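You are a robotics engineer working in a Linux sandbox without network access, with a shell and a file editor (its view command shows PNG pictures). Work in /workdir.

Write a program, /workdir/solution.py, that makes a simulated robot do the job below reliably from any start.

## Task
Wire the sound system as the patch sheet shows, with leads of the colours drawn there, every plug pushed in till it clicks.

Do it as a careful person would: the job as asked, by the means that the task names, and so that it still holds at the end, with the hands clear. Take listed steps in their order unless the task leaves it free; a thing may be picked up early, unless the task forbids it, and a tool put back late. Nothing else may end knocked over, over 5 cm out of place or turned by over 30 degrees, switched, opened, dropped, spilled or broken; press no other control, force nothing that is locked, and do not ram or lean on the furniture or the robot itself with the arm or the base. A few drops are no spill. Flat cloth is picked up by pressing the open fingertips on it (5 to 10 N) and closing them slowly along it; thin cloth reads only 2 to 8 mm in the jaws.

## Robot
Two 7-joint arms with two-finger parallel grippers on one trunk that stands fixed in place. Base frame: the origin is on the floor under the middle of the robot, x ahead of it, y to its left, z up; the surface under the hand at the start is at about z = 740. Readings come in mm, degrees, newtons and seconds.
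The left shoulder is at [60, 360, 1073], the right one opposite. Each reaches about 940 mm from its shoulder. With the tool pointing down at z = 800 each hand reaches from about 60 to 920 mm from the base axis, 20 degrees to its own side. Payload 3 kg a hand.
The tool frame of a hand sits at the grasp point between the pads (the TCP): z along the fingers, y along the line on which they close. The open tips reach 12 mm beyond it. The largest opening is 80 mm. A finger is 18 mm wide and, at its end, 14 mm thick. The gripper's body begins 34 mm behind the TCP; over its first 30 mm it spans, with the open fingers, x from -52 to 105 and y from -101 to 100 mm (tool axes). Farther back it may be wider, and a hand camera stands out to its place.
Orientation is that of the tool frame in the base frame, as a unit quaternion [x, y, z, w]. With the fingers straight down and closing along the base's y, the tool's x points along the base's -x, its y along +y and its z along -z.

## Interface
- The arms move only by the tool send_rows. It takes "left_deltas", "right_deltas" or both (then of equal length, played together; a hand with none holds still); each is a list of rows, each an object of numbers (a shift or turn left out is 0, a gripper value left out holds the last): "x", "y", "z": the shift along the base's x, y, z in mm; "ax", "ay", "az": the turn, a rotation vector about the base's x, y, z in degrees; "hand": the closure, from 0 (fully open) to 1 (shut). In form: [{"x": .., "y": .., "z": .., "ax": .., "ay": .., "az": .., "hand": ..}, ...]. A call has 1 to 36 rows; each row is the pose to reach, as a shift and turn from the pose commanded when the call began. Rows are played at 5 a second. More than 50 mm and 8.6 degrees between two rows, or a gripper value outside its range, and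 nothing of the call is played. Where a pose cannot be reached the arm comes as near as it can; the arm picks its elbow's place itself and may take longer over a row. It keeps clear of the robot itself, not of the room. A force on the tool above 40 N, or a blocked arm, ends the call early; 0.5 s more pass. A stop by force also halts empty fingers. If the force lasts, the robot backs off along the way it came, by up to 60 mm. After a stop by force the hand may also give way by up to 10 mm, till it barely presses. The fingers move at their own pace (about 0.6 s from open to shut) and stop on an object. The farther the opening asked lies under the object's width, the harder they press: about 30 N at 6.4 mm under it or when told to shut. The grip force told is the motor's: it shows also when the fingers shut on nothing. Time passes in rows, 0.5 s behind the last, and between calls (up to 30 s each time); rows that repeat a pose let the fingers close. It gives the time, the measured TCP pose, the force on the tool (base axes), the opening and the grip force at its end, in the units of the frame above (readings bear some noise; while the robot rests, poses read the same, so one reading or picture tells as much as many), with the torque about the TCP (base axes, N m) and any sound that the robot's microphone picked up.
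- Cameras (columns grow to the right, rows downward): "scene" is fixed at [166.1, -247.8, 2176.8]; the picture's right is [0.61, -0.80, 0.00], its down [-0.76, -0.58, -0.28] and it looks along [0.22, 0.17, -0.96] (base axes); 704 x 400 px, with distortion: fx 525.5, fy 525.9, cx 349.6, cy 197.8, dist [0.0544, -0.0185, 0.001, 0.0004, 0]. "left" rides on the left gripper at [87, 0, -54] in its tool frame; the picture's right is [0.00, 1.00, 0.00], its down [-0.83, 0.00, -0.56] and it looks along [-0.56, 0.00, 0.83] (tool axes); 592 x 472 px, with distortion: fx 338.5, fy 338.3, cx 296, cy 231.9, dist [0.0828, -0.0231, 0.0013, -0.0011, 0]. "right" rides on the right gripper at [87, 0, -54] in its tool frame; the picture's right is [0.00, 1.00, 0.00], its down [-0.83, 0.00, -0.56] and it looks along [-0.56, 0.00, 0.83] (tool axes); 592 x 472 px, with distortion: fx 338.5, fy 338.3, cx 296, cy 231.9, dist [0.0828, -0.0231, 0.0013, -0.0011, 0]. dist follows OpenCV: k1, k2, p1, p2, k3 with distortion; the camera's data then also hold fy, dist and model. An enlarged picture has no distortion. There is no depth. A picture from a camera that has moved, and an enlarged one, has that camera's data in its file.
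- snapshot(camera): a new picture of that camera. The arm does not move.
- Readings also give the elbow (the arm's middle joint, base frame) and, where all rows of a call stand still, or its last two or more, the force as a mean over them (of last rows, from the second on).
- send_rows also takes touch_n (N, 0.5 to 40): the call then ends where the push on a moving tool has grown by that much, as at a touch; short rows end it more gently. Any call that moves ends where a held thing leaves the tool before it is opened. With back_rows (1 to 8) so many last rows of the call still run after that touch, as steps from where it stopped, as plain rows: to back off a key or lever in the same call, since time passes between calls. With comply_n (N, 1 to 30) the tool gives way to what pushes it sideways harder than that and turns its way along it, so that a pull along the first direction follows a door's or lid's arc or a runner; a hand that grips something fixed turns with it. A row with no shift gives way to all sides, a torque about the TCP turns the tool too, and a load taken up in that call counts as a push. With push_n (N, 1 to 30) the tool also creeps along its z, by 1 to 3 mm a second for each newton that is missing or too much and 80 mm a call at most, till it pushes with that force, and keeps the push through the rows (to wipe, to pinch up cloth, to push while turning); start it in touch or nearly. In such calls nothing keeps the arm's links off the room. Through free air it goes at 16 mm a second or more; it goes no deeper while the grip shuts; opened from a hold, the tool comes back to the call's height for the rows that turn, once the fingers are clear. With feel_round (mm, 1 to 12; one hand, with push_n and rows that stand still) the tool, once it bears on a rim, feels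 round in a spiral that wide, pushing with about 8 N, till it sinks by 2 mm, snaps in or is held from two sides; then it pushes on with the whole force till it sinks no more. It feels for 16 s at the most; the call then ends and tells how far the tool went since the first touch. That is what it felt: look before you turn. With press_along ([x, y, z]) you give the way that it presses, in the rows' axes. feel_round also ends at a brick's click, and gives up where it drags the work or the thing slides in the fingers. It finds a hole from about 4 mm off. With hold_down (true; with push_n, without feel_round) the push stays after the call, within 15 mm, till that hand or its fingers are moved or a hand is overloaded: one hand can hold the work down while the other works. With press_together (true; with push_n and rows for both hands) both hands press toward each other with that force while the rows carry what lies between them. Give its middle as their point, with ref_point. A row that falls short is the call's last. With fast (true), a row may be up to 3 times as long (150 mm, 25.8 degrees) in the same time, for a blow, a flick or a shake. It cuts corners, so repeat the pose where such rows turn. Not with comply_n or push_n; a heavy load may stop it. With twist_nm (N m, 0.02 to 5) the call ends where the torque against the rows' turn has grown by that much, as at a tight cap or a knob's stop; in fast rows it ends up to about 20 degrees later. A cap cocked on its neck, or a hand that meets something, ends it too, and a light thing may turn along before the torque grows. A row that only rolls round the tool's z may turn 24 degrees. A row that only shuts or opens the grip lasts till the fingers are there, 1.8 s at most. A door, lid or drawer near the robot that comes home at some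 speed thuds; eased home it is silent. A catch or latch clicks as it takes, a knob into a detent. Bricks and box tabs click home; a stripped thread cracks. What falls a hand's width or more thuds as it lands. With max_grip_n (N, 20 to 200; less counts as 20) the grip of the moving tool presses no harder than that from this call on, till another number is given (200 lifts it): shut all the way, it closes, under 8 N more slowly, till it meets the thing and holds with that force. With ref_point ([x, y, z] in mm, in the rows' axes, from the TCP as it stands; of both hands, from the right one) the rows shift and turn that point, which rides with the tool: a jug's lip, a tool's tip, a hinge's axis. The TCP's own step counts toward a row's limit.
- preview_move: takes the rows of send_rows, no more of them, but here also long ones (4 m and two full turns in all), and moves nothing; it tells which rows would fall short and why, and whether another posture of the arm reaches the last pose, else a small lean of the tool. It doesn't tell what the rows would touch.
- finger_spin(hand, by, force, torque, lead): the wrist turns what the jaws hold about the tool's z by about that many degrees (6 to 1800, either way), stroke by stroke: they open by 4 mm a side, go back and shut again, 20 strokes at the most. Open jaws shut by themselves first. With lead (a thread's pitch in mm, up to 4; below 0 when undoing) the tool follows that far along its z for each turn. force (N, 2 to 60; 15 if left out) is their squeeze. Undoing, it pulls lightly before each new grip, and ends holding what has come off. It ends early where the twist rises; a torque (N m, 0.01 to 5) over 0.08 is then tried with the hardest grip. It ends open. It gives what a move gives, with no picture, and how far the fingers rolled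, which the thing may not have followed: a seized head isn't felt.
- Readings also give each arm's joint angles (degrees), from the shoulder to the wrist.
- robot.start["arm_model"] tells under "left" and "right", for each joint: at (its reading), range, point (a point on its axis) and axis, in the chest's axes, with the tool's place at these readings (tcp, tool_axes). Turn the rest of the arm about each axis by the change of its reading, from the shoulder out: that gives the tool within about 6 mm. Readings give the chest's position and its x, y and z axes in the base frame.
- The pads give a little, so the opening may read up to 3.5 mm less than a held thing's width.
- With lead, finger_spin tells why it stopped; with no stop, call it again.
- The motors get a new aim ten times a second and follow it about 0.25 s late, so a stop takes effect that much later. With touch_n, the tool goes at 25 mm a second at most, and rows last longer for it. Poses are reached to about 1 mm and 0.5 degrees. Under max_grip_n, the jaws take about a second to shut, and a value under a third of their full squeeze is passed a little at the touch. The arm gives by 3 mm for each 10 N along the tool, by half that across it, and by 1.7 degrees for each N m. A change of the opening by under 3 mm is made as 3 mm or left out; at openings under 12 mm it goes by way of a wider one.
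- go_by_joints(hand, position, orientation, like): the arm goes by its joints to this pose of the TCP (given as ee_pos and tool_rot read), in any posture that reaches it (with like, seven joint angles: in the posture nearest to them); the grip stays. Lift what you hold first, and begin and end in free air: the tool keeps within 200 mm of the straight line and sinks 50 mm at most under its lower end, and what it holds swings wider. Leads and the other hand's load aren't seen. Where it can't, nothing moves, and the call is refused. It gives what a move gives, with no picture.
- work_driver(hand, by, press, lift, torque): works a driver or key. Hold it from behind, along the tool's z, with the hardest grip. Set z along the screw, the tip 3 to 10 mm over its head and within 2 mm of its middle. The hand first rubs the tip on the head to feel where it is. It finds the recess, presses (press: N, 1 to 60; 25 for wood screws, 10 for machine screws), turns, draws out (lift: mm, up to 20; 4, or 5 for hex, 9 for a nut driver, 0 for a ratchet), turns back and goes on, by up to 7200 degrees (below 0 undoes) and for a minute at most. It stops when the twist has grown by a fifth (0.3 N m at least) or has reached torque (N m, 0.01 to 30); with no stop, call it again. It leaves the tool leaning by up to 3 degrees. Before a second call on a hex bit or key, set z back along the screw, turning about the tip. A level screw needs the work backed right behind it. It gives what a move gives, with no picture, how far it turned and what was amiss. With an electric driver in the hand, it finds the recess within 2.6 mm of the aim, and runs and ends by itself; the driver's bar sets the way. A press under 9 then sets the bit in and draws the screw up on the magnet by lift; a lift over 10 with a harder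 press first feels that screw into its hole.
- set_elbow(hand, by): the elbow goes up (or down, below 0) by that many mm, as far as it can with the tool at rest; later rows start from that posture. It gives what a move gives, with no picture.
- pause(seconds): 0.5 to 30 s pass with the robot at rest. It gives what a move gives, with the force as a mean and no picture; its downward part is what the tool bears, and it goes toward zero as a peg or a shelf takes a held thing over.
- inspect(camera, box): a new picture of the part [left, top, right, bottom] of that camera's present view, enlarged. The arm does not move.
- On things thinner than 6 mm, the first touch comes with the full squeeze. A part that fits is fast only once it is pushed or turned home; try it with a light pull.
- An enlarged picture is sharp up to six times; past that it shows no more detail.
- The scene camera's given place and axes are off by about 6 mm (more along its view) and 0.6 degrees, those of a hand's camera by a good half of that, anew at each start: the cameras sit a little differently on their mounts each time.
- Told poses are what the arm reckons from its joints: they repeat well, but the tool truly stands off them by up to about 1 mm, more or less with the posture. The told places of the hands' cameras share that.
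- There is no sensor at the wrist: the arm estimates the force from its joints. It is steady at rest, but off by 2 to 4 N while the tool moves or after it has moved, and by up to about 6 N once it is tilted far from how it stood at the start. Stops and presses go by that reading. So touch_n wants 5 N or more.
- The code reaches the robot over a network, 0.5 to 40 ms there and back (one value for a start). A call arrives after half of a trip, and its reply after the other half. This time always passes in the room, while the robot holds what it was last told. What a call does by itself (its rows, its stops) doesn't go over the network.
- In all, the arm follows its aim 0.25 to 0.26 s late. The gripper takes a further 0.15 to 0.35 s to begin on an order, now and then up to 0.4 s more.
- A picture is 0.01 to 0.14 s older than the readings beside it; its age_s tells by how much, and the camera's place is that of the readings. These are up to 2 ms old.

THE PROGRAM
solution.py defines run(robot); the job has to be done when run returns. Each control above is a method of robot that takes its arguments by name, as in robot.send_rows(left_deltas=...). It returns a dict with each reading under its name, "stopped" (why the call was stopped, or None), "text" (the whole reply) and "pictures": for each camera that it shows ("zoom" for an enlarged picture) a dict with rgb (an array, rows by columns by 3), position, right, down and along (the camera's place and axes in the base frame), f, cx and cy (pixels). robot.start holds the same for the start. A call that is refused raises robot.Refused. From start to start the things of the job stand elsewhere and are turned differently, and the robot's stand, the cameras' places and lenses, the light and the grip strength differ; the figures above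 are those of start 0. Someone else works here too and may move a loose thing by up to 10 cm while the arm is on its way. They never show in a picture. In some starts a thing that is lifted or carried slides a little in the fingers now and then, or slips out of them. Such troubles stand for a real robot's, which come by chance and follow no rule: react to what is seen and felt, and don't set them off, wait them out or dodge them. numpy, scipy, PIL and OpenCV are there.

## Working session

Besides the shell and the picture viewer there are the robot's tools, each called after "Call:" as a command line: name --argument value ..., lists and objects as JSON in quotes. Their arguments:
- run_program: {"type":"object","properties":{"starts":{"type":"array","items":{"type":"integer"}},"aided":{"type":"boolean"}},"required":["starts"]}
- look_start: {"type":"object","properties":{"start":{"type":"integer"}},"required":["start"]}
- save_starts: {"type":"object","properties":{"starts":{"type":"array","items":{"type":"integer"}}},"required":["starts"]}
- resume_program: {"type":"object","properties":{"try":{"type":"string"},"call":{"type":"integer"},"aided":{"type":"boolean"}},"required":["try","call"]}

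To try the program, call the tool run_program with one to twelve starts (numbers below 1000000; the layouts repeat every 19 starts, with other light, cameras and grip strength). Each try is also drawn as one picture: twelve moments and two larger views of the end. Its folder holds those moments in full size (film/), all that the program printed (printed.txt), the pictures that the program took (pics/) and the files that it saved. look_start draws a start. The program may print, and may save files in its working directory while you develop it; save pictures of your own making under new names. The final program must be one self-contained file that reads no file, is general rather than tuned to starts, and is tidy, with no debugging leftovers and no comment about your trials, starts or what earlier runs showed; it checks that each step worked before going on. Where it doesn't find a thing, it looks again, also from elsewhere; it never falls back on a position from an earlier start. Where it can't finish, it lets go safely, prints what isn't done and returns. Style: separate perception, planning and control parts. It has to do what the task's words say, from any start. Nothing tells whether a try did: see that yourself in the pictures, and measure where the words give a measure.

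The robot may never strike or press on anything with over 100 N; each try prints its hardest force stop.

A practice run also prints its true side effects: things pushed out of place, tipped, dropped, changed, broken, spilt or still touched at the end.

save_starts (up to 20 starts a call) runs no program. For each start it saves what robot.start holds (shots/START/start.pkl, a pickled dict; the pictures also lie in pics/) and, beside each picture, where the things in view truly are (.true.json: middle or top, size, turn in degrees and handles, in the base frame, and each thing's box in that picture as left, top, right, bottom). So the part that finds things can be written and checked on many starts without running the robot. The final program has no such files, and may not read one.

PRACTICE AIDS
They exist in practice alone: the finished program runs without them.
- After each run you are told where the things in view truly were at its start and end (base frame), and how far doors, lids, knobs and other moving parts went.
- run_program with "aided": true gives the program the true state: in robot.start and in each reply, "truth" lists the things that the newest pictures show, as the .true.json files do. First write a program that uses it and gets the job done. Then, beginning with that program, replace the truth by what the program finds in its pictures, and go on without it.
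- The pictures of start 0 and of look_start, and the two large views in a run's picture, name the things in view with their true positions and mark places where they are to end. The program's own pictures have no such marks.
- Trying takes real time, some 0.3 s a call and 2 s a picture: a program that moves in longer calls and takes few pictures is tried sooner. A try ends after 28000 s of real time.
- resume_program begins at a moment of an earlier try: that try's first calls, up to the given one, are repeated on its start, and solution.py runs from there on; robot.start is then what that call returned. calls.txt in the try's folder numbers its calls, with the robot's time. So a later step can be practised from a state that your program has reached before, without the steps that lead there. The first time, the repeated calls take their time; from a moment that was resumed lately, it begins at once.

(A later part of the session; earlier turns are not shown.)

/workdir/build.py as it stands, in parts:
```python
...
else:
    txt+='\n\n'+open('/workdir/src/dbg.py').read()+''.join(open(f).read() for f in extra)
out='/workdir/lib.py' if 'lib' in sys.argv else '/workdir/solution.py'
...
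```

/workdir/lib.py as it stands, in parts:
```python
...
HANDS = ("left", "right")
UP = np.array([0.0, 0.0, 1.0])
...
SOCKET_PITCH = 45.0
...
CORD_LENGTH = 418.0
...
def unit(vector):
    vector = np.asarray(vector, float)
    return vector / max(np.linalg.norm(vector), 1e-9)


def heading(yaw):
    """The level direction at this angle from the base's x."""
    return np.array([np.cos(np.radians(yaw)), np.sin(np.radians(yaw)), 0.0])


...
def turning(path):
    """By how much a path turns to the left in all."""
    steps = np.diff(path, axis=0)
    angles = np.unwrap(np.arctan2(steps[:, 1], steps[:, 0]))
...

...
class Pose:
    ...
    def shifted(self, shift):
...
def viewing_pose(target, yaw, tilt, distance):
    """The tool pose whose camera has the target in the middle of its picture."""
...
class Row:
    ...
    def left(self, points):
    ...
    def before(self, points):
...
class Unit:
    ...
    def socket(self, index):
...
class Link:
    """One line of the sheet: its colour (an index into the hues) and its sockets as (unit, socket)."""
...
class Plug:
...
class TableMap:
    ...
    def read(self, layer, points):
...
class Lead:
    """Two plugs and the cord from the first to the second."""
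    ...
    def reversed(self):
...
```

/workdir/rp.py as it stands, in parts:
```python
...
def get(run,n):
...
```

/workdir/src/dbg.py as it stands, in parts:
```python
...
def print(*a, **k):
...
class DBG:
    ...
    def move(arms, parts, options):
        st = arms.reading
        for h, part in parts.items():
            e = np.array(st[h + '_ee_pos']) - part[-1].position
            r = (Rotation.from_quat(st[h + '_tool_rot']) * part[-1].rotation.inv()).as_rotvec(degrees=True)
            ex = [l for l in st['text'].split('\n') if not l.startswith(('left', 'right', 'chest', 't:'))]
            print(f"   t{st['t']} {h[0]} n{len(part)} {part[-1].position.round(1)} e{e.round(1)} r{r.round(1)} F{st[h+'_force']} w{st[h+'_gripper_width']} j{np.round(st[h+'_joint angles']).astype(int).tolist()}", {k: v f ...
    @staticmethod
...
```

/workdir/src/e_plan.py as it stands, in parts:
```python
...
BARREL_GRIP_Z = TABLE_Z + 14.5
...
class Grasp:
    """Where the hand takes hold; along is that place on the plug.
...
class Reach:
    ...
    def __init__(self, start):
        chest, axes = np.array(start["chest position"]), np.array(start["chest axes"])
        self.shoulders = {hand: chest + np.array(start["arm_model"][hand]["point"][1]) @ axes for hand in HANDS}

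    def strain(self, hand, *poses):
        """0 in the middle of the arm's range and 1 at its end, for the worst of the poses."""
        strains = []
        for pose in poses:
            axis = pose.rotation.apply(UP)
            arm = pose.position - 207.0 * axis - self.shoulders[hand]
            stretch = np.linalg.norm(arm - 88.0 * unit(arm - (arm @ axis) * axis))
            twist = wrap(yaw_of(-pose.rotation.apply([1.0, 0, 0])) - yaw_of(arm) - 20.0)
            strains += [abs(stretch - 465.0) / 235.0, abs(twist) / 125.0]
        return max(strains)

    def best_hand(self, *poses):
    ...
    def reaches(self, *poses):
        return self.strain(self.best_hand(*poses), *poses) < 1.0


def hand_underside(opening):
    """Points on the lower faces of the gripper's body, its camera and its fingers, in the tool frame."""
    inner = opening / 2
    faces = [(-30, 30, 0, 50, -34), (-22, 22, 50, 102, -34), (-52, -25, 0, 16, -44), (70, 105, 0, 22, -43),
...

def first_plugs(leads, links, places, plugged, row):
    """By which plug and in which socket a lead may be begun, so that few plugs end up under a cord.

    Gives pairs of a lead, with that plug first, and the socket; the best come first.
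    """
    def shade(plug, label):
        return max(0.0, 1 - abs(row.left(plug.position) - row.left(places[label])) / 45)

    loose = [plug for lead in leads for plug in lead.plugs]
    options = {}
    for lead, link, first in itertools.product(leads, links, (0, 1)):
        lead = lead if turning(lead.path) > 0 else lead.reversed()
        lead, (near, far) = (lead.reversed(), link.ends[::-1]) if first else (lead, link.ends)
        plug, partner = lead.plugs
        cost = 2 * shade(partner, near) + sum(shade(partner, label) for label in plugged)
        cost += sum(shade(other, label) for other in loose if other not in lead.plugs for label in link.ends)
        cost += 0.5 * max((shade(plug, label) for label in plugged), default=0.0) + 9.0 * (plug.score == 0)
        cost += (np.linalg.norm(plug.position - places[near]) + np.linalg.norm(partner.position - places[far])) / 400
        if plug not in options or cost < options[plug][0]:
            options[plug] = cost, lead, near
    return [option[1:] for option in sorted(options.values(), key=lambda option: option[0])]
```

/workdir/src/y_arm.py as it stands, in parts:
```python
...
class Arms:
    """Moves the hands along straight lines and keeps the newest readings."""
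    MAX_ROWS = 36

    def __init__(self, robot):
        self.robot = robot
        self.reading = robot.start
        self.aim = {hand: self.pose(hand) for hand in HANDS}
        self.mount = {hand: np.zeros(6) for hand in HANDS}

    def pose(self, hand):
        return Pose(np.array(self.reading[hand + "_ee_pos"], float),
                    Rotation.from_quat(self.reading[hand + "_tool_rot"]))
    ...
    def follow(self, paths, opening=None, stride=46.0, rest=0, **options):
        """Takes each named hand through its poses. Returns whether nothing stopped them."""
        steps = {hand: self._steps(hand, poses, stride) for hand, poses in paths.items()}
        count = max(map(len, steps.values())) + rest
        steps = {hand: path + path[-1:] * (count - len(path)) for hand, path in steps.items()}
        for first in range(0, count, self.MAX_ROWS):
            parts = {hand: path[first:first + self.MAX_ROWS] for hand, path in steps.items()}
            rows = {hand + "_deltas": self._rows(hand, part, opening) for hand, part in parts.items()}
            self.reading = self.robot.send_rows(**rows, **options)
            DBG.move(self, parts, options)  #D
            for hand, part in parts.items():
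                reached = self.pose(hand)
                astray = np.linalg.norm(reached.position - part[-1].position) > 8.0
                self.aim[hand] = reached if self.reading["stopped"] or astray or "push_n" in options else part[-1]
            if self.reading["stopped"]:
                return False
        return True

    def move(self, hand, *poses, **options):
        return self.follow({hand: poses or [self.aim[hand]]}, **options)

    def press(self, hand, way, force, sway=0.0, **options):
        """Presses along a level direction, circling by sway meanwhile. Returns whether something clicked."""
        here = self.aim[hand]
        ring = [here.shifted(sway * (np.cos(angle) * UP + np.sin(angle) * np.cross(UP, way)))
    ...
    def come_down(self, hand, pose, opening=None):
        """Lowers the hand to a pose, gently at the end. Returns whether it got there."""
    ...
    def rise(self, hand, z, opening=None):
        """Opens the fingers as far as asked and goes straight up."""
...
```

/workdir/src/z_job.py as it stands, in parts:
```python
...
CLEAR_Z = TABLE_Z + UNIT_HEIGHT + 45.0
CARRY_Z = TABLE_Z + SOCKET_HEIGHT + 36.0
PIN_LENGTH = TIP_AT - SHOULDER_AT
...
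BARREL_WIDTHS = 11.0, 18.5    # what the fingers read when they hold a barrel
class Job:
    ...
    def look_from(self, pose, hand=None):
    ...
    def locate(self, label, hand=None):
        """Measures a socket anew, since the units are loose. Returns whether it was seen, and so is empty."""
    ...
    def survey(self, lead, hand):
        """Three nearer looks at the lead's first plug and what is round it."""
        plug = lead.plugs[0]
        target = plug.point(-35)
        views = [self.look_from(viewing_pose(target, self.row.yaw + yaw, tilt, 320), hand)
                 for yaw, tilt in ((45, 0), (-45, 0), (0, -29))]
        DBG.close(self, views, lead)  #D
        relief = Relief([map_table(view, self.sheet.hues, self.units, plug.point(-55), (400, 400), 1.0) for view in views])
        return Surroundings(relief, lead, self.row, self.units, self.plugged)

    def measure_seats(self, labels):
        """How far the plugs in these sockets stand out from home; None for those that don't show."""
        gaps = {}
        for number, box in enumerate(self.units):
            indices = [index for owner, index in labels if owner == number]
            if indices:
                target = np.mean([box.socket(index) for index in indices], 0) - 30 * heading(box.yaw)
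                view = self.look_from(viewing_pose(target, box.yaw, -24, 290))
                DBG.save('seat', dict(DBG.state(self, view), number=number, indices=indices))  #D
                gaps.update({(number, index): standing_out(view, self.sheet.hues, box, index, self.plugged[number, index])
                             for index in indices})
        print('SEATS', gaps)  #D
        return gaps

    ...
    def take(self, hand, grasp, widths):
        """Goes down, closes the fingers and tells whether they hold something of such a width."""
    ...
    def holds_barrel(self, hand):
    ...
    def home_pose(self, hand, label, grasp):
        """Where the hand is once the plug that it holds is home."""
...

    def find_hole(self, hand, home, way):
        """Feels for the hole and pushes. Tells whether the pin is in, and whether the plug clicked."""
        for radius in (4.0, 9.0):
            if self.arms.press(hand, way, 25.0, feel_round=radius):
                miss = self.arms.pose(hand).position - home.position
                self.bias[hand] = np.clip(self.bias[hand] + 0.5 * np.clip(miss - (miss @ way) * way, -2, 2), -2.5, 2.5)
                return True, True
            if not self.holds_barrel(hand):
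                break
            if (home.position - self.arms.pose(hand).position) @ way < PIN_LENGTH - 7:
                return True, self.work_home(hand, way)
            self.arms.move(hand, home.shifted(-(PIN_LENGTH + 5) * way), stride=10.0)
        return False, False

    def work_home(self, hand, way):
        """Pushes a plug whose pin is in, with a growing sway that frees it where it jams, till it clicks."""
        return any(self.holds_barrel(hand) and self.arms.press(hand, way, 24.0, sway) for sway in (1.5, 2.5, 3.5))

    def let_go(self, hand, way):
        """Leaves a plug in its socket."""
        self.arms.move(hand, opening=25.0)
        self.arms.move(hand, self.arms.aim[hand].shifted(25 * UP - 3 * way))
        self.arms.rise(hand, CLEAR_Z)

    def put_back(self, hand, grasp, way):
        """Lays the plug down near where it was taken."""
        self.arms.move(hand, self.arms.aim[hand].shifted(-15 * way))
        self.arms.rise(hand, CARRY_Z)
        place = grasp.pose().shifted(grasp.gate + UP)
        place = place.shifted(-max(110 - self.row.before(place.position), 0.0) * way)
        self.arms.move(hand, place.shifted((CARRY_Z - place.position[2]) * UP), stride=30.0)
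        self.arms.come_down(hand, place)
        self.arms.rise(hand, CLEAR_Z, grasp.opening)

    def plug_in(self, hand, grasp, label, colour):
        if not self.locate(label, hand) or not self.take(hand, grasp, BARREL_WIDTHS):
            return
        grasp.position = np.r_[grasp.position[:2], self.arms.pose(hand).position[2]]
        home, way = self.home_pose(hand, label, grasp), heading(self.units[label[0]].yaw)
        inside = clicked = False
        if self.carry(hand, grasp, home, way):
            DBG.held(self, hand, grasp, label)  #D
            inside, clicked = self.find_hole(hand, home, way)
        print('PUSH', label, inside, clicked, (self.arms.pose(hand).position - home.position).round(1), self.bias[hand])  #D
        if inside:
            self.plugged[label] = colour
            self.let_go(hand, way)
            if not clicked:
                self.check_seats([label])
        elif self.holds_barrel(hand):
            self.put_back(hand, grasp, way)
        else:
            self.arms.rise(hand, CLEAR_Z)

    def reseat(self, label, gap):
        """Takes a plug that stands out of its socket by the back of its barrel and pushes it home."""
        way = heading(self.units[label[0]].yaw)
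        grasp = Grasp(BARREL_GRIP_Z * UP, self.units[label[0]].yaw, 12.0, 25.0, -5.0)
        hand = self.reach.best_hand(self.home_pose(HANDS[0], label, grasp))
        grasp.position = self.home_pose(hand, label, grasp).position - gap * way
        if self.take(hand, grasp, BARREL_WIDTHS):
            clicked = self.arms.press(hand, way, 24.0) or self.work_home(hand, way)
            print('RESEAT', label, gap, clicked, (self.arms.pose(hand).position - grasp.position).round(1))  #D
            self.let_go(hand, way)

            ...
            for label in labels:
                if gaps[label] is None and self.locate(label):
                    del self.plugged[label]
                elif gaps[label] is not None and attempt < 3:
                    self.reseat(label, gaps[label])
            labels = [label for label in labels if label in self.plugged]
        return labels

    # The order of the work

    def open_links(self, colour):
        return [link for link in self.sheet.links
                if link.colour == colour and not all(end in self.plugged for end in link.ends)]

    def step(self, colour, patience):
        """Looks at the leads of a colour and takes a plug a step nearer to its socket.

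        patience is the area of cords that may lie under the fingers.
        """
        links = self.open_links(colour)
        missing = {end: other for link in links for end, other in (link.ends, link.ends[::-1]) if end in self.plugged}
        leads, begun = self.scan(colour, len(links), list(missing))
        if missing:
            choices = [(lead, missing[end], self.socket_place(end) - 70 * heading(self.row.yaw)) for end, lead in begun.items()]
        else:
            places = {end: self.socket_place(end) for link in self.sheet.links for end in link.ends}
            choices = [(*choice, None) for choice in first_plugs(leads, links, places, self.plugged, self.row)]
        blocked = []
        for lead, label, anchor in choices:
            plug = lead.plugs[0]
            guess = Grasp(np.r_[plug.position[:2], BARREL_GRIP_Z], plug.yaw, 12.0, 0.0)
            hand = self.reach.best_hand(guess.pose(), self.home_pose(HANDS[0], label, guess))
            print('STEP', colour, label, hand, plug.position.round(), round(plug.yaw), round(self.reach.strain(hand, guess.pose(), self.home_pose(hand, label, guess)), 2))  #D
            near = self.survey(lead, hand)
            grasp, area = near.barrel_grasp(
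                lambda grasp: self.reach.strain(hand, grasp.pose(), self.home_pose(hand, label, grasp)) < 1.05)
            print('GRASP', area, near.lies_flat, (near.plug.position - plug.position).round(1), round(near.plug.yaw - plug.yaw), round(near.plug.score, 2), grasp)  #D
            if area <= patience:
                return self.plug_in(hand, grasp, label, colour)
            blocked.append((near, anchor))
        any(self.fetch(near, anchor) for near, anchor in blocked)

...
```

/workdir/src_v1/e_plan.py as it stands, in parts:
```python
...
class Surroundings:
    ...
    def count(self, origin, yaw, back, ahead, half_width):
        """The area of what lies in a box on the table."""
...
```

```bash
cd /workdir && cp -r src src_v2 && python3 - <<'E'
import re
def sub(f,a,b):
    s=open(f).read(); assert s.count(a)==1,(f,a,s.count(a)); open(f,'w').write(s.replace(a,b))
f='src/y_arm.py'
sub(f,'''    MAX_ROWS = 36
''','''    MAX_ROWS = 36
    GIVE = 0.37               # of the arm, in mm for each newton
''')
sub(f,'''            for hand, part in parts.items():
                reached = self.pose(hand)
                astray = np.linalg.norm(reached.position - part[-1].position) > 8.0
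                self.aim[hand] = reached if self.reading["stopped"] or astray or "push_n" in options else part[-1]
            if self.reading["stopped"]:
                return False
        return True
''','''            for hand, part in parts.items():
                self._update_aim(hand, part[-1], self.reading["stopped"] or "push_n" in options)
            if self.reading["stopped"]:
                return False
        return True

    def _update_aim(self, hand, asked, changed):
        """Keeps track of the commanded pose, from which rows count. Under load the hand stands off it."""
        reached, force = self.pose(hand), np.array(self.reading[hand + "_force"], float)
        load = np.linalg.norm(force)
        if changed or np.linalg.norm(reached.position - asked.position) > 1.5 + 1.6 * self.GIVE * load:
            asked = reached.shifted(-self.GIVE * force * (load > 6.0))
        self.aim[hand] = asked
''')
f='src/e_plan.py'
sub(f,'''            strains += [abs(stretch - 465.0) / 235.0, abs(twist) / 125.0]
''','''            across = (pose.position - self.shoulders[hand]) @ unit(self.chest - self.shoulders[hand])
            strains += [abs(stretch - 465.0) / 235.0, abs(twist) / 125.0, (across - 260.0) / 350.0]
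''')
sub(f,'''        chest, axes = np.array(start["chest position"]), np.array(start["chest axes"])
        self.shoulders = {hand: chest + np''','''        self.chest, axes = np.array(start["chest position"]), np.array(start["chest axes"])
        self.shoulders = {hand: self.chest + np''')
sub(f,'''        return self.strain(self.best_hand(*poses), *poses) < 1.0
''','''        return self.strain(self.best_hand(*poses), *poses) < 1.0

    def first_within(self, hand, poses):
        """The first of the poses that the hand reaches, or else the easiest."""
        return min(poses, key=lambda pose: max(self.strain(hand, pose), 1.0))
''')
s=open(f).read()
s=s[:s.index('def first_plugs')]+'''def first_plugs(leads, links, places, plugged, row):
    """By which plug and in which socket a lead may be begun, so that few plugs end up under a cord.

    links are all of one colour. Gives pairs of a lead, with that plug first, and the socket; the best come first.
    """
    def shade(plug, label):
        return max(0.0, 1 - abs(row.left(plug.position) - row.left(places[label])) / SOCKET_PITCH)

    def within(place, among):
        """How far a place lies behind the cord of one of these links, where that has little slack."""
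        spans = [np.sort([row.left(places[end]) for end in link.ends]) - row.left(place) for link in among]
        return max([np.clip(min(-low, high) / SOCKET_PITCH, 0, 1) for low, high in spans if high - low > 0.7 * CORD_LENGTH] + [0])

    loose = [plug for lead in leads for plug in lead.plugs]
    wired = [link for link in links if link.ends[0] in plugged]
    hemmed = {plug: within(plug.position, wired) * (row.before(plug.position) < 160) for plug in loose}
    options = {}
    for lead, link, first in itertools.product(leads, [link for link in links if link not in wired], (0, 1)):
        lead = lead if turning(lead.path) > 0 else lead.reversed()
        lead, (near, far) = (lead.reversed(), link.ends[::-1]) if first else (lead, link.ends)
        plug, partner = lead.plugs
        cost = 2 * shade(partner, near) + sum(shade(partner, label) for label in plugged)
        cost += sum(shade(other, link.ends[0]) + shade(other, link.ends[1]) + 2 * within(other.position, [link])
                    for other in loose if other not in lead.plugs)
        cost += 0.5 * max((shade(plug, label) for label in plugged), default=0.0) + 9.0 * (plug.score == 0)
        cost += 5 * hemmed[plug] * (1 - within(places[near], wired))
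        cost += (2 * np.linalg.norm(plug.position - places[near]) + np.linalg.norm(partner.position - places[far])) / 400
        if plug not in options or cost < options[plug][0]:
            options[plug] = cost, lead, near
    return [option[1:] for option in sorted(options.values(), key=lambda option: option[0])]

'''
open(f,'w').write(s+'\n')
f='src/z_job.py'
sub(f,'''        views = [self.look_from(viewing_pose(target, self.row.yaw + yaw, tilt, 320), hand)
                 for yaw, tilt in ((45, 0), (-45, 0), (0, -29))]
''','''        sides = [[viewing_pose(target, self.row.yaw + side * yaw, tilt, 320)
                  for yaw, tilt in ((45, 0), (60, 0), (75, 0), (60, -10), (75, -12))] for side in (1, -1)]
        poses = [self.reach.first_within(hand, poses) for poses in sides] + [viewing_pose(target, self.row.yaw, -29, 320)]
        views = [self.look_from(pose, hand) for pose in poses]
''')
a=s=open(f).read()
i,j=s.index('    def find_hole'),s.index('    def work_home')
s=s[:i]+'''    def find_hole(self, hand, home, way):
        """Feels for the hole and pushes. Tells whether the plug may be in, and whether it clicked."""
        def gap():
            return (home.position - self.arms.pose(hand).position) @ way

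        for radius in (4.0, 9.0):
            if self.arms.press(hand, way, 25.0, feel_round=radius):
                miss = self.arms.pose(hand).position - home.position
                self.bias[hand] = np.clip(self.bias[hand] + 0.5 * np.clip(miss - (miss @ way) * way, -2, 2), -2.5, 2.5)
                return True, True
            clicked = gap() < PIN_LENGTH - 7 and self.work_home(hand, way)
            if clicked or gap() < 5 or not self.holds_barrel(hand):
                return True, clicked
            self.draw_back(hand, way, PIN_LENGTH + 5 - gap())
            self.arms.move(hand, home.shifted(-(PIN_LENGTH + 5) * way))
        return False, False

    def draw_back(self, hand, way, length):
        self.arms.move(hand, Pose(self.arms.pose(hand).position - length * way, self.arms.aim[hand].rotation), stride=4.0)

'''+s[j:]
i,j=s.index('    def let_go'),s.index('    def plug_in')
s=s[:i]+'''    def let_go(self, hand, way):
        """Leaves a plug in its socket."""
        self.arms.move(hand, self.arms.pose(hand), opening=25.0)
        self.arms.move(hand, self.arms.aim[hand].shifted(25 * UP - 3 * way))
        self.arms.rise(hand, CLEAR_Z)

    def lay_down(self, hand, grasp, way):
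        """Lays the plug down at the grasp's gate, or as far behind it as leaves room before the units."""
        self.draw_back(hand, way, 15.0)
        self.arms.rise(hand, CARRY_Z)
        place = Pose(np.r_[(grasp.position + grasp.gate)[:2], BARREL_GRIP_Z + 1], grasp.pose().rotation)
        place = place.shifted(-max(125 - self.row.before(place.position), 0.0) * way)
        self.arms.move(hand, place.shifted((CARRY_Z - place.position[2]) * UP), stride=30.0)
        self.arms.come_down(hand, place)
        self.arms.rise(hand, CLEAR_Z, grasp.opening)

'''+s[j:]
s=s.replace('self.put_back(hand','self.lay_down(hand')
i,j=s.index('    def reseat'),s.index('    # The order of the work')
s=s[:i]+'''    def reseat(self, label, gap, give_up):
        """Takes a plug that is in a socket by its barrel and pushes it home; failing that, draws it out."""
        way = heading(self.units[label[0]].yaw)
        grasp = Grasp(BARREL_GRIP_Z * UP, self.units[label[0]].yaw, 12.0, 25.0, -5.0)
        hand = self.reach.best_hand(self.home_pose(HANDS[0], label, grasp))
        grasp.position = self.home_pose(hand, label, grasp).position - gap * (way + 0.1 * UP)
        if self.take(hand, grasp, BARREL_WIDTHS):
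            clicked = not give_up and (self.arms.press(hand, way, 24.0) or self.work_home(hand, way))
            gap -= (self.arms.pose(hand).position - grasp.position) @ way
            print('RESEAT', label, gap, give_up, clicked, (self.arms.pose(hand).position - grasp.position).round(1))  #D
            if clicked or (gap < 3 and not give_up):
                self.let_go(hand, way)
            else:
                self.draw_back(hand, way, PIN_LENGTH + 8 - gap)
                if self.holds_barrel(hand):
                    del self.plugged[label]
                    self.lay_down(hand, grasp, way)
                else:
                    self.let_go(hand, way)

    def check_seats(self, labels):
        """Sees to the plugs that stand out and frees the sockets that have lost theirs. Gives those still amiss."""
        for attempt in range(4):
            gaps = self.measure_seats(labels)
            labels = [label for label, gap in gaps.items() if gap is None or gap > 3.5]
            for label in labels:
                if gaps[label] is None and self.locate(label):
                    del self.plugged[label]
                elif gaps[label] is not None and attempt < 3:
                    self.reseat(label, gaps[label], gaps[label] > 15)
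            labels = [label for label in labels if label in self.plugged]
        return labels

'''+s[j:]
s=s.replace('''            choices = [(*choice, None) for choice in first_plugs(leads, links, places, self.plugged, self.row)]''','''            links = [link for link in self.sheet.links if link.colour == colour]
            choices = [(*choice, None) for choice in first_plugs(leads, links, places, self.plugged, self.row)]''')
s=s.replace("        print('SEATS', gaps)  #D","        gaps and print('SEATS', gaps)  #D")
open(f,'w').write(s)
sub('src/dbg.py',"if not l.startswith(('left', 'right', 'chest', 't:'))]","if not l.startswith(('left_', 'right_', 'chest', 't:'))]")
sub('src/dbg.py',"[x[:100] for x in ex]","[x[:130] for x in ex]")
E
python3 build.py lib && python3 build.py && cat > t7.py <<'E'
from rp import *
import sys
# replay first_plugs on saved scans
links=[Link(0,((0,1),(1,0))),Link(0,((0,2),(1,1))),Link(1,((1,2),(2,0))),Link(1,((1,3),(2,1))),Link(2,((1,4),(3,1))),Link(2,((1,5),(3,2)))]
for f in sorted(glob.glob('runs/01*/d*_scan.pkl')):
    s=get(None,f)
    if s.begun or s.colour!=2: continue
    ends=[Plug(p,y,s.colour,sc) for p,y,sc in s.ends]
    if any(-1 in ix for ix,_,_ in s.leads): continue
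    leads=[Lead(tuple(ends[i] for i in ix),path,c) for ix,path,c in s.leads]
    places={e:s.units[e[0]].socket(e[1]) for l in links for e in l.ends}
    ch=first_plugs(leads,[l for l in links if l.colour==s.colour],places,s.plugged,s.row)
    print(f,[k for k,v in s.plugged.items() if v==2],[(int(s.row.left(l.plugs[0].position)),int(s.row.before(l.plugs[0].position)),lab) for l,lab in ch])
print({e:int(s.row.left(p)) for e,p in places.items()})
E
python3 t7.py
```

```text
runs/010_start0/d025_scan.pkl [] [(-225, 138, (1, 4)), (-305, 181, (3, 1)), (-438, 86, (1, 5)), (-506, 85, (3, 1))]
runs/010_start0/d031_scan.pkl [(1, 5), (3, 2)] [(-287, 175, (3, 1)), (-224, 138, (1, 4))]
runs/010_start1/d030_scan.pkl [] [(-253, 92, (1, 4)), (-320, 97, (3, 1)), (-441, 70, (3, 2)), (-374, 72, (1, 5))]
runs/010_start1/d036_scan.pkl [(1, 5), (3, 2)] [(-318, 96, (3, 1)), (-251, 92, (1, 4))]
runs/010_start14/d027_scan.pkl [] [(-331, 108, (3, 1)), (-266, 115, (1, 4)), (-476, 108, (3, 2)), (-413, 83, (1, 5))]
runs/010_start14/d033_scan.pkl [(1, 5), (3, 2)] [(-329, 48, (3, 1)), (-256, 101, (1, 4))]
runs/010_start5/d029_scan.pkl [] [(-251, 157, (1, 4)), (-321, 143, (3, 1)), (-468, 177, (3, 2)), (-402, 163, (1, 5))]
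runs/010_start5/d035_scan.pkl [(1, 5), (3, 2)] [(-321, 144, (3, 1)), (-251, 158, (1, 4))]
{(0, 1): 238, (1, 0): 112, (0, 2): 193, (1, 1): 67, (1, 2): 22, (2, 0): -189, (1, 3): -22, (2, 1): -234, (1, 4): -67, (3, 1): -414, (1, 5): -112, (3, 2): -459}
```

Call:
run_program --starts '[1,14,2,3,4,6]' --aided true

```text
start 1: the program ran to its end; ended at 583 s after 356 calls; force stops 0; side effects: none; picture: runs/011_start1/film.png
truly, at the start (base frame, mm): jack lead middle [287.0, 398.0, 743.0]; jack plug middle [433.0, 378.0, 748.0], turned -109.0 degrees; jack plug middle [402.0, 332.0, 748.0], turned -104.0 degrees; jack lead middle [345.0, 232.0, 743.0]; jack plug middle [484.0, 274.0, 748.0], turned -82.0 degrees; jack plug middle [483.0, 207.0, 748.0], turned -88.0 degrees; jack lead middle [341.0, 72.0, 743.0]; jack plug middle [463.0, 146.0, 748.0], turned -73.0 degrees; jack plug middle [483.0, 81.0, 748.0], turned -73.0 degrees; jack lead middle [334.0, -42.0, 743.0]; jack plug middle [475.0, -22.0, 748.0], turned -96.0 degrees; jack plug middle [469.0, -90.0, 748.0], turned -96.0 degrees; jack lead middle [368.0, -165.0, 743.0]; jack plug middle [508.0, -137.0, 748.0], turned -93.0 degrees; jack plug middle [505.0, -205.0, 748.0], turned -93.0 degrees; jack lead middle [392.0, -297.0, 743.0]
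truly, at the end (base frame, mm): jack lead middle [449.0, 286.0, 765.0]; jack plug middle [584.0, 350.0, 786.0], turned -90.0 degrees; jack plug middle [584.0, 228.0, 786.0], turned -90.0 degrees; jack lead middle [449.0, 244.0, 764.0]; jack plug middle [584.0, 305.0, 786.0], turned -90.0 degrees; jack plug middle [584.0, 183.0, 786.0], turned -90.0 degrees; jack lead middle [456.0, 32.0, 765.0]; jack plug middle [584.0, 138.0, 786.0], turned -90.0 degrees; jack plug middle [584.0, -74.0, 786.0], turned -90.0 degrees; jack lead middle [457.0, -14.0, 763.0]; jack plug middle [584.0, 93.0, 786.0], turned -90.0 degrees; jack plug middle [584.0, -119.0, 786.0], turned -90.0 degrees; jack lead middle [484.0, -121.0, 772.0]; jack plug middle [584.0, 48.0, 786.0], turned -90.0 degrees; jack plug middle [584.0, -290.0, 786.0], turned -90.0 degrees; jack lead middle [484.0, -166.0, 774.0]
All leads are wired.
SUMMARY {'STEP': 14, 'SCAN': 14, 'FETCH': 2, 'MISSED': 0, 'PUSH': 12, 'snap': 12, 'RESEAT': 0} real 1037

start 14: the program ran to its end; ended at 651 s after 420 calls; force stops 0; side effects: none; picture: runs/011_start14/film.png
truly, at the start (base frame, mm): jack lead middle [375.0, 333.0, 743.0]; jack plug middle [516.0, 350.0, 748.0], turned -97.0 degrees; jack plug middle [508.0, 282.0, 748.0], turned -97.0 degrees; jack lead middle [351.0, 191.0, 743.0]; jack plug middle [489.0, 230.0, 748.0], turned -87.0 degrees; jack plug middle [489.0, 169.0, 748.0], turned -86.0 degrees; jack lead middle [337.0, 61.0, 746.0]; jack plug middle [477.0, 53.0, 748.0], turned 91.0 degrees; jack plug middle [449.0, -1.0, 750.0], turned 52.0 degrees; jack lead middle [362.0, -50.0, 743.0]; jack plug middle [505.0, -59.0, 748.0], turned -107.0 degrees; jack plug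 middle [485.0, -124.0, 748.0], turned -107.0 degrees; jack lead middle [354.0, -258.0, 745.0]; jack plug middle [486.0, -198.0, 748.0], turned -75.0 degrees; jack plug middle [493.0, -264.0, 748.0], turned -80.0 degrees; jack lead middle [374.0, -337.0, 745.0]
truly, at the end (base frame, mm): jack lead middle [448.0, 238.0, 765.0]; jack plug middle [582.0, 309.0, 786.0], turned -88.0 degrees; jack plug middle [584.0, 178.0, 786.0], turned -90.0 degrees; jack lead middle [449.0, 196.0, 764.0]; jack plug middle [583.0, 264.0, 786.0], turned -88.0 degrees; jack plug middle [584.0, 133.0, 786.0], turned -90.0 degrees; jack lead middle [459.0, -53.0, 769.0]; jack plug middle [584.0, -169.0, 786.0], turned 90.0 degrees; jack plug middle [584.0, 43.0, 786.0], turned 90.0 degrees; jack lead middle [457.0, -29.0, 767.0]; jack plug middle [584.0, 87.0, 786.0], turned -90.0 degrees; jack plug middle [584.0, -124.0, 786.0], turned -90.0 degrees; jack lead middle [485.0, -172.0, 775.0]; jack plug middle [584.0, -2.0, 786.0], turned -90.0 degrees; jack plug middle [584.0, -340.0, 786.0], turned -90.0 degrees; jack lead middle [468.0, -300.0, 762.0]
Not done: socket 6 of unit 2 has no plug
SUMMARY {'STEP': 23, 'SCAN': 21, 'FETCH': 10, 'MISSED': 1, 'PUSH': 11, 'snap': 11, 'RESEAT': 0} real 1190

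start 2: the program ran to its end; ended at 526 s after 335 calls; force stops 0; side effects: none; picture: runs/011_start2/film.png
truly, at the start (base frame, mm): jack lead middle [429.0, 434.0, 745.0]; jack plug middle [572.0, 467.0, 748.0], turned -89.0 degrees; jack plug middle [562.0, 404.0, 748.0], turned -87.0 degrees; jack lead middle [472.0, 352.0, 745.0]; jack plug middle [611.0, 357.0, 748.0], turned -104.0 degrees; jack plug middle [603.0, 288.0, 748.0], turned -101.0 degrees; jack lead middle [467.0, 226.0, 743.0]; jack plug middle [608.0, 204.0, 748.0], turned -113.0 degrees; jack plug middle [581.0, 141.0, 748.0], turned -113.0 degrees; jack lead middle [471.0, 58.0, 743.0]; jack plug middle [610.0, 28.0, 748.0], turned -116.0 degrees; jack plug middle [580.0, -33.0, 748.0], turned -116.0 degrees; jack lead middle [422.0, -118.0, 743.0]; jack plug middle [560.0, -82.0, 748.0], turned -89.0 degrees; jack plug middle [561.0, -150.0, 748.0], turned -89.0 degrees; jack lead middle [438.0, -303.0, 743.0]
truly, at the end (base frame, mm): jack lead middle [549.0, 331.0, 768.0]; jack plug middle [684.0, 400.0, 786.0], turned -90.0 degrees; jack plug middle [684.0, 278.0, 786.0], turned -90.0 degrees; jack lead middle [559.0, 271.0, 767.0]; jack plug middle [684.0, 355.0, 786.0], turned -90.0 degrees; jack plug middle [684.0, 232.0, 786.0], turned -90.0 degrees; jack lead middle [557.0, 44.0, 764.0]; jack plug middle [684.0, 142.0, 786.0], turned -90.0 degrees; jack plug middle [684.0, -69.0, 786.0], turned -91.0 degrees; jack lead middle [559.0, 63.0, 767.0]; jack plug middle [684.0, 187.0, 786.0], turned -89.0 degrees; jack plug middle [684.0, -25.0, 786.0], turned -90.0 degrees; jack lead middle [582.0, -71.0, 776.0]; jack plug middle [684.0, 97.0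, 786.0], turned -89.0 degrees; jack plug middle [683.0, -240.0, 786.0], turned -91.0 degrees; jack lead middle [583.0, -115.0, 774.0]
All leads are wired.
SUMMARY {'STEP': 13, 'SCAN': 13, 'FETCH': 1, 'MISSED': 0, 'PUSH': 12, 'snap': 12, 'RESEAT': 0} real 1014

start 3: the program ran to its end; ended at 604 s after 373 calls; force stops 0; side effects: none; picture: runs/011_start3/film.png
truly, at the start (base frame, mm): jack lead middle [383.0, 365.0, 743.0]; jack plug middle [522.0, 392.0, 748.0], turned -93.0 degrees; jack plug middle [519.0, 324.0, 748.0], turned -93.0 degrees; jack lead middle [351.0, 130.0, 744.0]; jack plug middle [455.0, 226.0, 748.0], turned -61.0 degrees; jack plug middle [489.0, 167.0, 748.0], turned -61.0 degrees; jack lead middle [336.0, 86.0, 744.0]; jack plug middle [476.0, 117.0, 748.0], turned -87.0 degrees; jack plug middle [472.0, 49.0, 748.0], turned -92.0 degrees; jack lead middle [303.0, -105.0, 743.0]; jack plug middle [422.0, -27.0, 748.0], turned -70.0 degrees; jack plug middle [445.0, -91.0, 748.0], turned -70.0 degrees; jack lead middle [385.0, -191.0, 743.0]; jack plug middle [524.0, -161.0, 748.0], turned -92.0 degrees; jack plug middle [522.0, -229.0, 748.0], turned -92.0 degrees; jack lead middle [373.0, -309.0, 743.0]
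truly, at the end (base frame, mm): jack lead middle [449.0, 240.0, 765.0]; jack plug middle [584.0, 300.0, 786.0], turned -90.0 degrees; jack plug middle [584.0, 178.0, 786.0], turned -90.0 degrees; jack lead middle [449.0, 193.0, 764.0]; jack plug middle [584.0, 255.0, 786.0], turned -90.0 degrees; jack plug middle [584.0, 133.0, 786.0], turned -90.0 degrees; jack lead middle [458.0, -55.0, 763.0]; jack plug middle [584.0, 43.0, 786.0], turned -90.0 degrees; jack plug middle [584.0, -169.0, 786.0], turned -90.0 degrees; jack lead middle [457.0, -18.0, 763.0]; jack plug middle [584.0, 88.0, 786.0], turned -90.0 degrees; jack plug middle [584.0, -124.0, 786.0], turned -90.0 degrees; jack lead middle [486.0, -172.0, 771.0]; jack plug middle [584.0, -2.0, 786.0], turned -90.0 degrees; jack plug middle [584.0, -342.0, 786.0], turned -90.0 degrees; jack lead middle [485.0, -217.0, 772.0]
All leads are wired.
SUMMARY {'STEP': 15, 'SCAN': 18, 'FETCH': 3, 'MISSED': 0, 'PUSH': 12, 'snap': 12, 'RESEAT': 0} real 1195

start 4: the program ran to its end; ended at 924 s after 499 calls; force stops 0; side effects: none; picture: runs/011_start4/film.png
truly, at the start (base frame, mm): jack lead middle [389.0, 439.0, 743.0]; jack plug middle [531.0, 428.0, 748.0], turned -108.0 degrees; jack plug middle [510.0, 363.0, 748.0], turned -108.0 degrees; jack lead middle [358.0, 330.0, 743.0]; jack plug middle [491.0, 279.0, 748.0], turned -125.0 degrees; jack plug middle [452.0, 223.0, 748.0], turned -125.0 degrees; jack lead middle [337.0, 137.0, 745.0]; jack plug middle [477.0, 134.0, 748.0], turned -104.0 degrees; jack plug middle [465.0, 71.0, 748.0], turned -107.0 degrees; jack lead middle [396.0, 46.0, 743.0]; jack plug middle [529.0, -2.0, 748.0], turned -124.0 degrees; jack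 plug middle [494.0, -59.0, 748.0], turned -125.0 degrees; jack lead middle [339.0, -202.0, 745.0]; jack plug middle [452.0, -131.0, 748.0], turned -76.0 degrees; jack plug middle [492.0, -206.0, 748.0], turned -82.0 degrees; jack lead middle [315.0, -233.0, 744.0]
truly, at the end (base frame, mm): jack lead middle [449.0, 287.0, 765.0]; jack plug middle [584.0, 350.0, 787.0], turned -90.0 degrees; jack plug middle [584.0, 228.0, 786.0], turned -90.0 degrees; jack lead middle [449.0, 245.0, 764.0]; jack plug middle [584.0, 305.0, 786.0], turned -90.0 degrees; jack plug middle [584.0, 183.0, 786.0], turned -90.0 degrees; jack lead middle [337.0, 152.0, 743.0]; jack plug middle [477.0, 133.0, 748.0], turned -106.0 degrees; jack plug middle [461.0, 90.0, 748.0], turned -109.0 degrees; jack lead middle [417.0, 75.0, 756.0]; jack plug middle [584.0, 93.0, 786.0], turned -90.0 degrees; jack plug middle [472.0, -70.0, 748.0], turned -139.0 degrees; jack lead middle [486.0, -120.0, 766.0]; jack plug middle [584.0, 47.0, 786.0], turned -89.0 degrees; jack plug middle [583.0, -290.0, 786.0], turned -90.0 degrees; jack lead middle [522.0, -156.0, 778.0]
Not done: socket 3 of unit 2 has no plug; socket 1 of unit 3 has no plug; socket 2 of unit 3 has no plug
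SUMMARY {'STEP': 18, 'SCAN': 18, 'FETCH': 2, 'MISSED': 0, 'PUSH': 16, 'snap': 9, 'RESEAT': 0} real 1588

start 6: the program ran to its end; ended at 574 s after 355 calls; force stops 0; side effects: none; picture: runs/011_start6/film.png
truly, at the start (base frame, mm): jack lead middle [284.0, 192.0, 743.0]; jack plug middle [424.0, 217.0, 748.0], turned -94.0 degrees; jack plug middle [420.0, 149.0, 748.0], turned -94.0 degrees; jack lead middle [393.0, 94.0, 743.0]; jack plug middle [530.0, 135.0, 748.0], turned -84.0 degrees; jack plug middle [533.0, 74.0, 748.0], turned -85.0 degrees; jack lead middle [365.0, 30.0, 745.0]; jack plug middle [511.0, 7.0, 748.0], turned -105.0 degrees; jack plug middle [477.0, -44.0, 748.0], turned -108.0 degrees; jack lead middle [329.0, -99.0, 743.0]; jack plug middle [472.0, -102.0, 748.0], turned -105.0 degrees; jack plug middle [454.0, -167.0, 748.0], turned -105.0 degrees; jack lead middle [332.0, -258.0, 743.0]; jack plug middle [474.0, -243.0, 748.0], turned -98.0 degrees; jack plug middle [464.0, -310.0, 748.0], turned -98.0 degrees; jack lead middle [362.0, -379.0, 743.0]
truly, at the end (base frame, mm): jack lead middle [449.0, 147.0, 765.0]; jack plug middle [584.0, 211.0, 786.0], turned -90.0 degrees; jack plug middle [584.0, 82.0, 786.0], turned -90.0 degrees; jack lead middle [486.0, 139.0, 777.0]; jack plug middle [584.0, 256.0, 786.0], turned -90.0 degrees; jack plug middle [584.0, 128.0, 786.0], turned -90.0 degrees; jack lead middle [459.0, -99.0, 763.0]; jack plug middle [584.0, -8.0, 786.0], turned -90.0 degrees; jack plug middle [584.0, -220.0, 786.0], turned -91.0 degrees; jack lead middle [458.0, -76.0, 764.0]; jack plug middle [584.0, 37.0, 786.0], turned -89.0 degrees; jack plug middle [584.0, -175.0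, 786.0], turned -90.0 degrees; jack lead middle [484.0, -221.0, 772.0]; jack plug middle [584.0, -53.0, 786.0], turned -90.0 degrees; jack plug middle [584.0, -391.0, 786.0], turned -90.0 degrees; jack lead middle [484.0, -267.0, 773.0]
All leads are wired.
SUMMARY {'STEP': 15, 'SCAN': 14, 'FETCH': 1, 'MISSED': 1, 'PUSH': 12, 'snap': 12, 'RESEAT': 0} real 1111
```

```bash
cd /workdir; cat > ev.sh <<'E'
#!/bin/bash
# ev.sh RUN [from-pattern]
grep -v "^   t\|^  \|^adjust\|^sheet\|^locate" runs/$1/log.txt | sed 's/Grasp(position=array(/G(/g; s/np.float64//g; s/gate=array//g; s/\([0-9]\.[0-9]\)[0-9]\{2,\}/\1/g; s/opening=/o/g; s/, along=/ a/g; s/, hover=/ h/g; s/, tilt=/ t/g; s/), yaw=/ y/g' | cut -c1-${2:-230}
E
chmod +x ev.sh; ./ev.sh 011_start14 | awk '/STEP 2/{f=1} f'
```

```text
STEP 2 (3, 1) right [ 478. -266.  746.] 10 0.58
CLOSE 30 [([493.0, -264.0, 748.0], -80.0, 90)]
GRASP 0.0 True [3.2 0.3 0. ] -1 1.74 G([ 479.24, -266.05,  754.5 ] y9.1 t12, o28 a-2 h0.0, ([0., 0., 0.]))
HELD 31 [-1.4 -0.   0.8] {'size': [16.0, 16.0, 74.0], 'yaw': -89.0, 'tilt': 90, 'foot_top_z': [777.0, 794.0]}
PUSH (3, 1) True True [ 3.3 -0.5  0.5] [ 0.   -0.51  0.08]
SCAN 32 2 [(3, 1)] [(591, -343, 0, 1.0), (490, -190, 31, 1.73), (499, -426, -14, 1.69), (543, -395, -20, 1.62)] -> [([0, 1], 3.0, 436), ([2, 3], 3.6, 420)] 9.6
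STEP 2 (1, 4) right [ 490. -190.  746.] 31 0.47
CLOSE 33 [([500.0, -185.0, 748.0], -57.0, 90)]
GRASP 0.0 True [-0.  -0.1  0. ] 0 1.71 G([ 488.28, -191.18,  754.5 ] y31.1 t12, o28 a-2 h18.0, ([ -4.05, -16.48,  -0.  ]))
HELD 34 [-0.8 -0.   0.6] {'size': [16.0, 16.0, 74.0], 'yaw': -90.0, 'tilt': 90, 'foot_top_z': [777.0, 795.0]}
PUSH (1, 4) True True [ 3.  -0.1  0.3] [ 0.   -0.56  0.24]
SCAN 35 2 [] [(483, -404, -61, 1.77), (521, -370, -66, 1.71)] -> [([1, 0], 3.7, 420)] 20.0
STEP 2 (1, 5) right [ 521. -370.  746.] -66 0.72
CLOSE 36 []
GRASP inf True [-1.4  1.9  0. ] 1 1.66 None
STEP 2 (3, 2) right [ 483. -404.  746.] -61 0.64
CLOSE 37 []
GRASP inf True [0.  1.6 0. ] 0 1.75 None
FETCH None
FETCH (G([ 457.69, -355.78,  753.6 ] y-61.2 t4.0, o14.0 a0.0 h0.0, ([0., 0., 0.])), G([ 427.73, -415.79,  753.6 ] y-16.2 t4.0, o14.0 a0.0 h0.0, ([0., 0., 0.])))
SCAN 38 2 [] [(440, -415, -70, 1.77), (519, -373, -67, 1.75)] -> [([0, 1], 3.3, 420)] 20.0
STEP 2 (1, 5) right [ 519. -373.  746.] -67 0.72
CLOSE 39 []
GRASP inf True [-0.7  1.2  0. ] 2 1.65 None
STEP 2 (3, 2) right [ 440. -415.  746.] -70 0.7
CLOSE 40 []
GRASP 0.0 True [0.8 0.6 0. ] 0 1.76 G([ 439.71, -412.93,  754.5 ] y-69.1 t12, o28 a-2 h0.0, ([0., 0., 0.]))
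HELD 41 [37.  44.4  0.5] {'size': [16.0, 16.0, 74.0], 'yaw': -90.0, 'tilt': 90, 'foot_top_z': [778.0, 795.0]}
PUSH (3, 2) True True [ 1.9 -1.2  0.3] [ 0.   -1.16  0.37]
SCAN 42 2 [(3, 2)] [(591, -383, 0, 1.0), (520, -375, -69, 1.7)] -> [([1, 0], 3.9, 436)] 20.0
STEP 2 (1, 5) right [ 520. -375.  746.] -69 0.74
CLOSE 43 []
GRASP inf True [-0.8 -0.9  0. ] 2 1.33 None
FETCH None
SCAN 44 2 [(3, 2)] [(591, -384, 0, 1.0), (520, -375, -68, 1.66)] -> [([0, 1], 3.7, 432)] 20.0
STEP 2 (1, 5) right [ 520. -375.  746.] -68 0.73
CLOSE 45 []
GRASP inf True [-0.2 -0.5  0. ] 1 1.34 None
FETCH None
SEATS {(1, 4): -1.5, (3, 1): -1.0, (3, 2): -1.25}
SCAN 48 2 [(3, 2)] [(591, -385, 0, 1.0), (519, -375, -69, 1.61)] -> [([1, 0], 3.6, 432)] 20.0
STEP 2 (1, 5) right [ 519. -375.  746.] -69 0.74
CLOSE 49 []
GRASP inf True [ 0.2 -0.4  0. ] 1 1.36 None
FETCH None
SCAN 50 2 [(3, 2)] [(591, -384, 0, 1.0), (519, -375, -66, 1.66)] -> [([0, 1], 3.9, 432)] 20.0
STEP 2 (1, 5) right [ 519. -375.  746.] -66 0.71
CLOSE 51 []
GRASP inf True [ 0.2 -0.3  0. ] -2 1.35 None
FETCH None
SCAN 52 2 [(3, 2)] [(591, -384, 0, 1.0), (520, -375, -67, 1.63)] -> [([1, 0], 3.8, 436)] 20.0
STEP 2 (1, 5) right [ 520. -375.  746.] -67 0.72
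CLOSE 53 []
GRASP inf True [-0.2 -0.1  0. ] 0 1.37 None
FETCH None
SEATS {(1, 4): -2.0, (3, 1): -1.0, (3, 2): -1.25}
SCAN 56 2 [(3, 2)] [(591, -384, 0, 1.0), (520, -375, -69, 1.65)] -> [([0, 1], 3.5, 432)] 20.0
STEP 2 (1, 5) right [ 520. -375.  746.] -69 0.74
CLOSE 57 []
GRASP inf True [-0.9 -0.4  0. ] 1 1.38 None
FETCH None
SCAN 58 2 [(3, 2)] [(591, -385, 0, 1.0), (520, -375, -68, 1.72)] -> [([0, 1], 3.9, 432)] 20.0
STEP 2 (1, 5) right [ 520. -375.  746.] -68 0.73
CLOSE 59 []
GRASP inf True [-0.2 -0.5  0. ] 1 1.35 None
FETCH None
SEATS {(0, 2): -1.75, (0, 1): -2.5, (1, 1): 1.0, (1, 0): -1.5, (1, 2): 1.25, (1, 3): 1.0, (1, 4): -1.0, (2, 0): -0.5, (2, 1): -1.0, (3, 1): -1.5, (3, 2): -1.25}
Not done: socket 6 of unit 2 has no plug
SUMMARY {'STEP': 23, 'SCAN': 21, 'FETCH': 10, 'MISSED': 1, 'PUSH': 11, 'snap': 11, 'RESEAT': 0} real 1190
```

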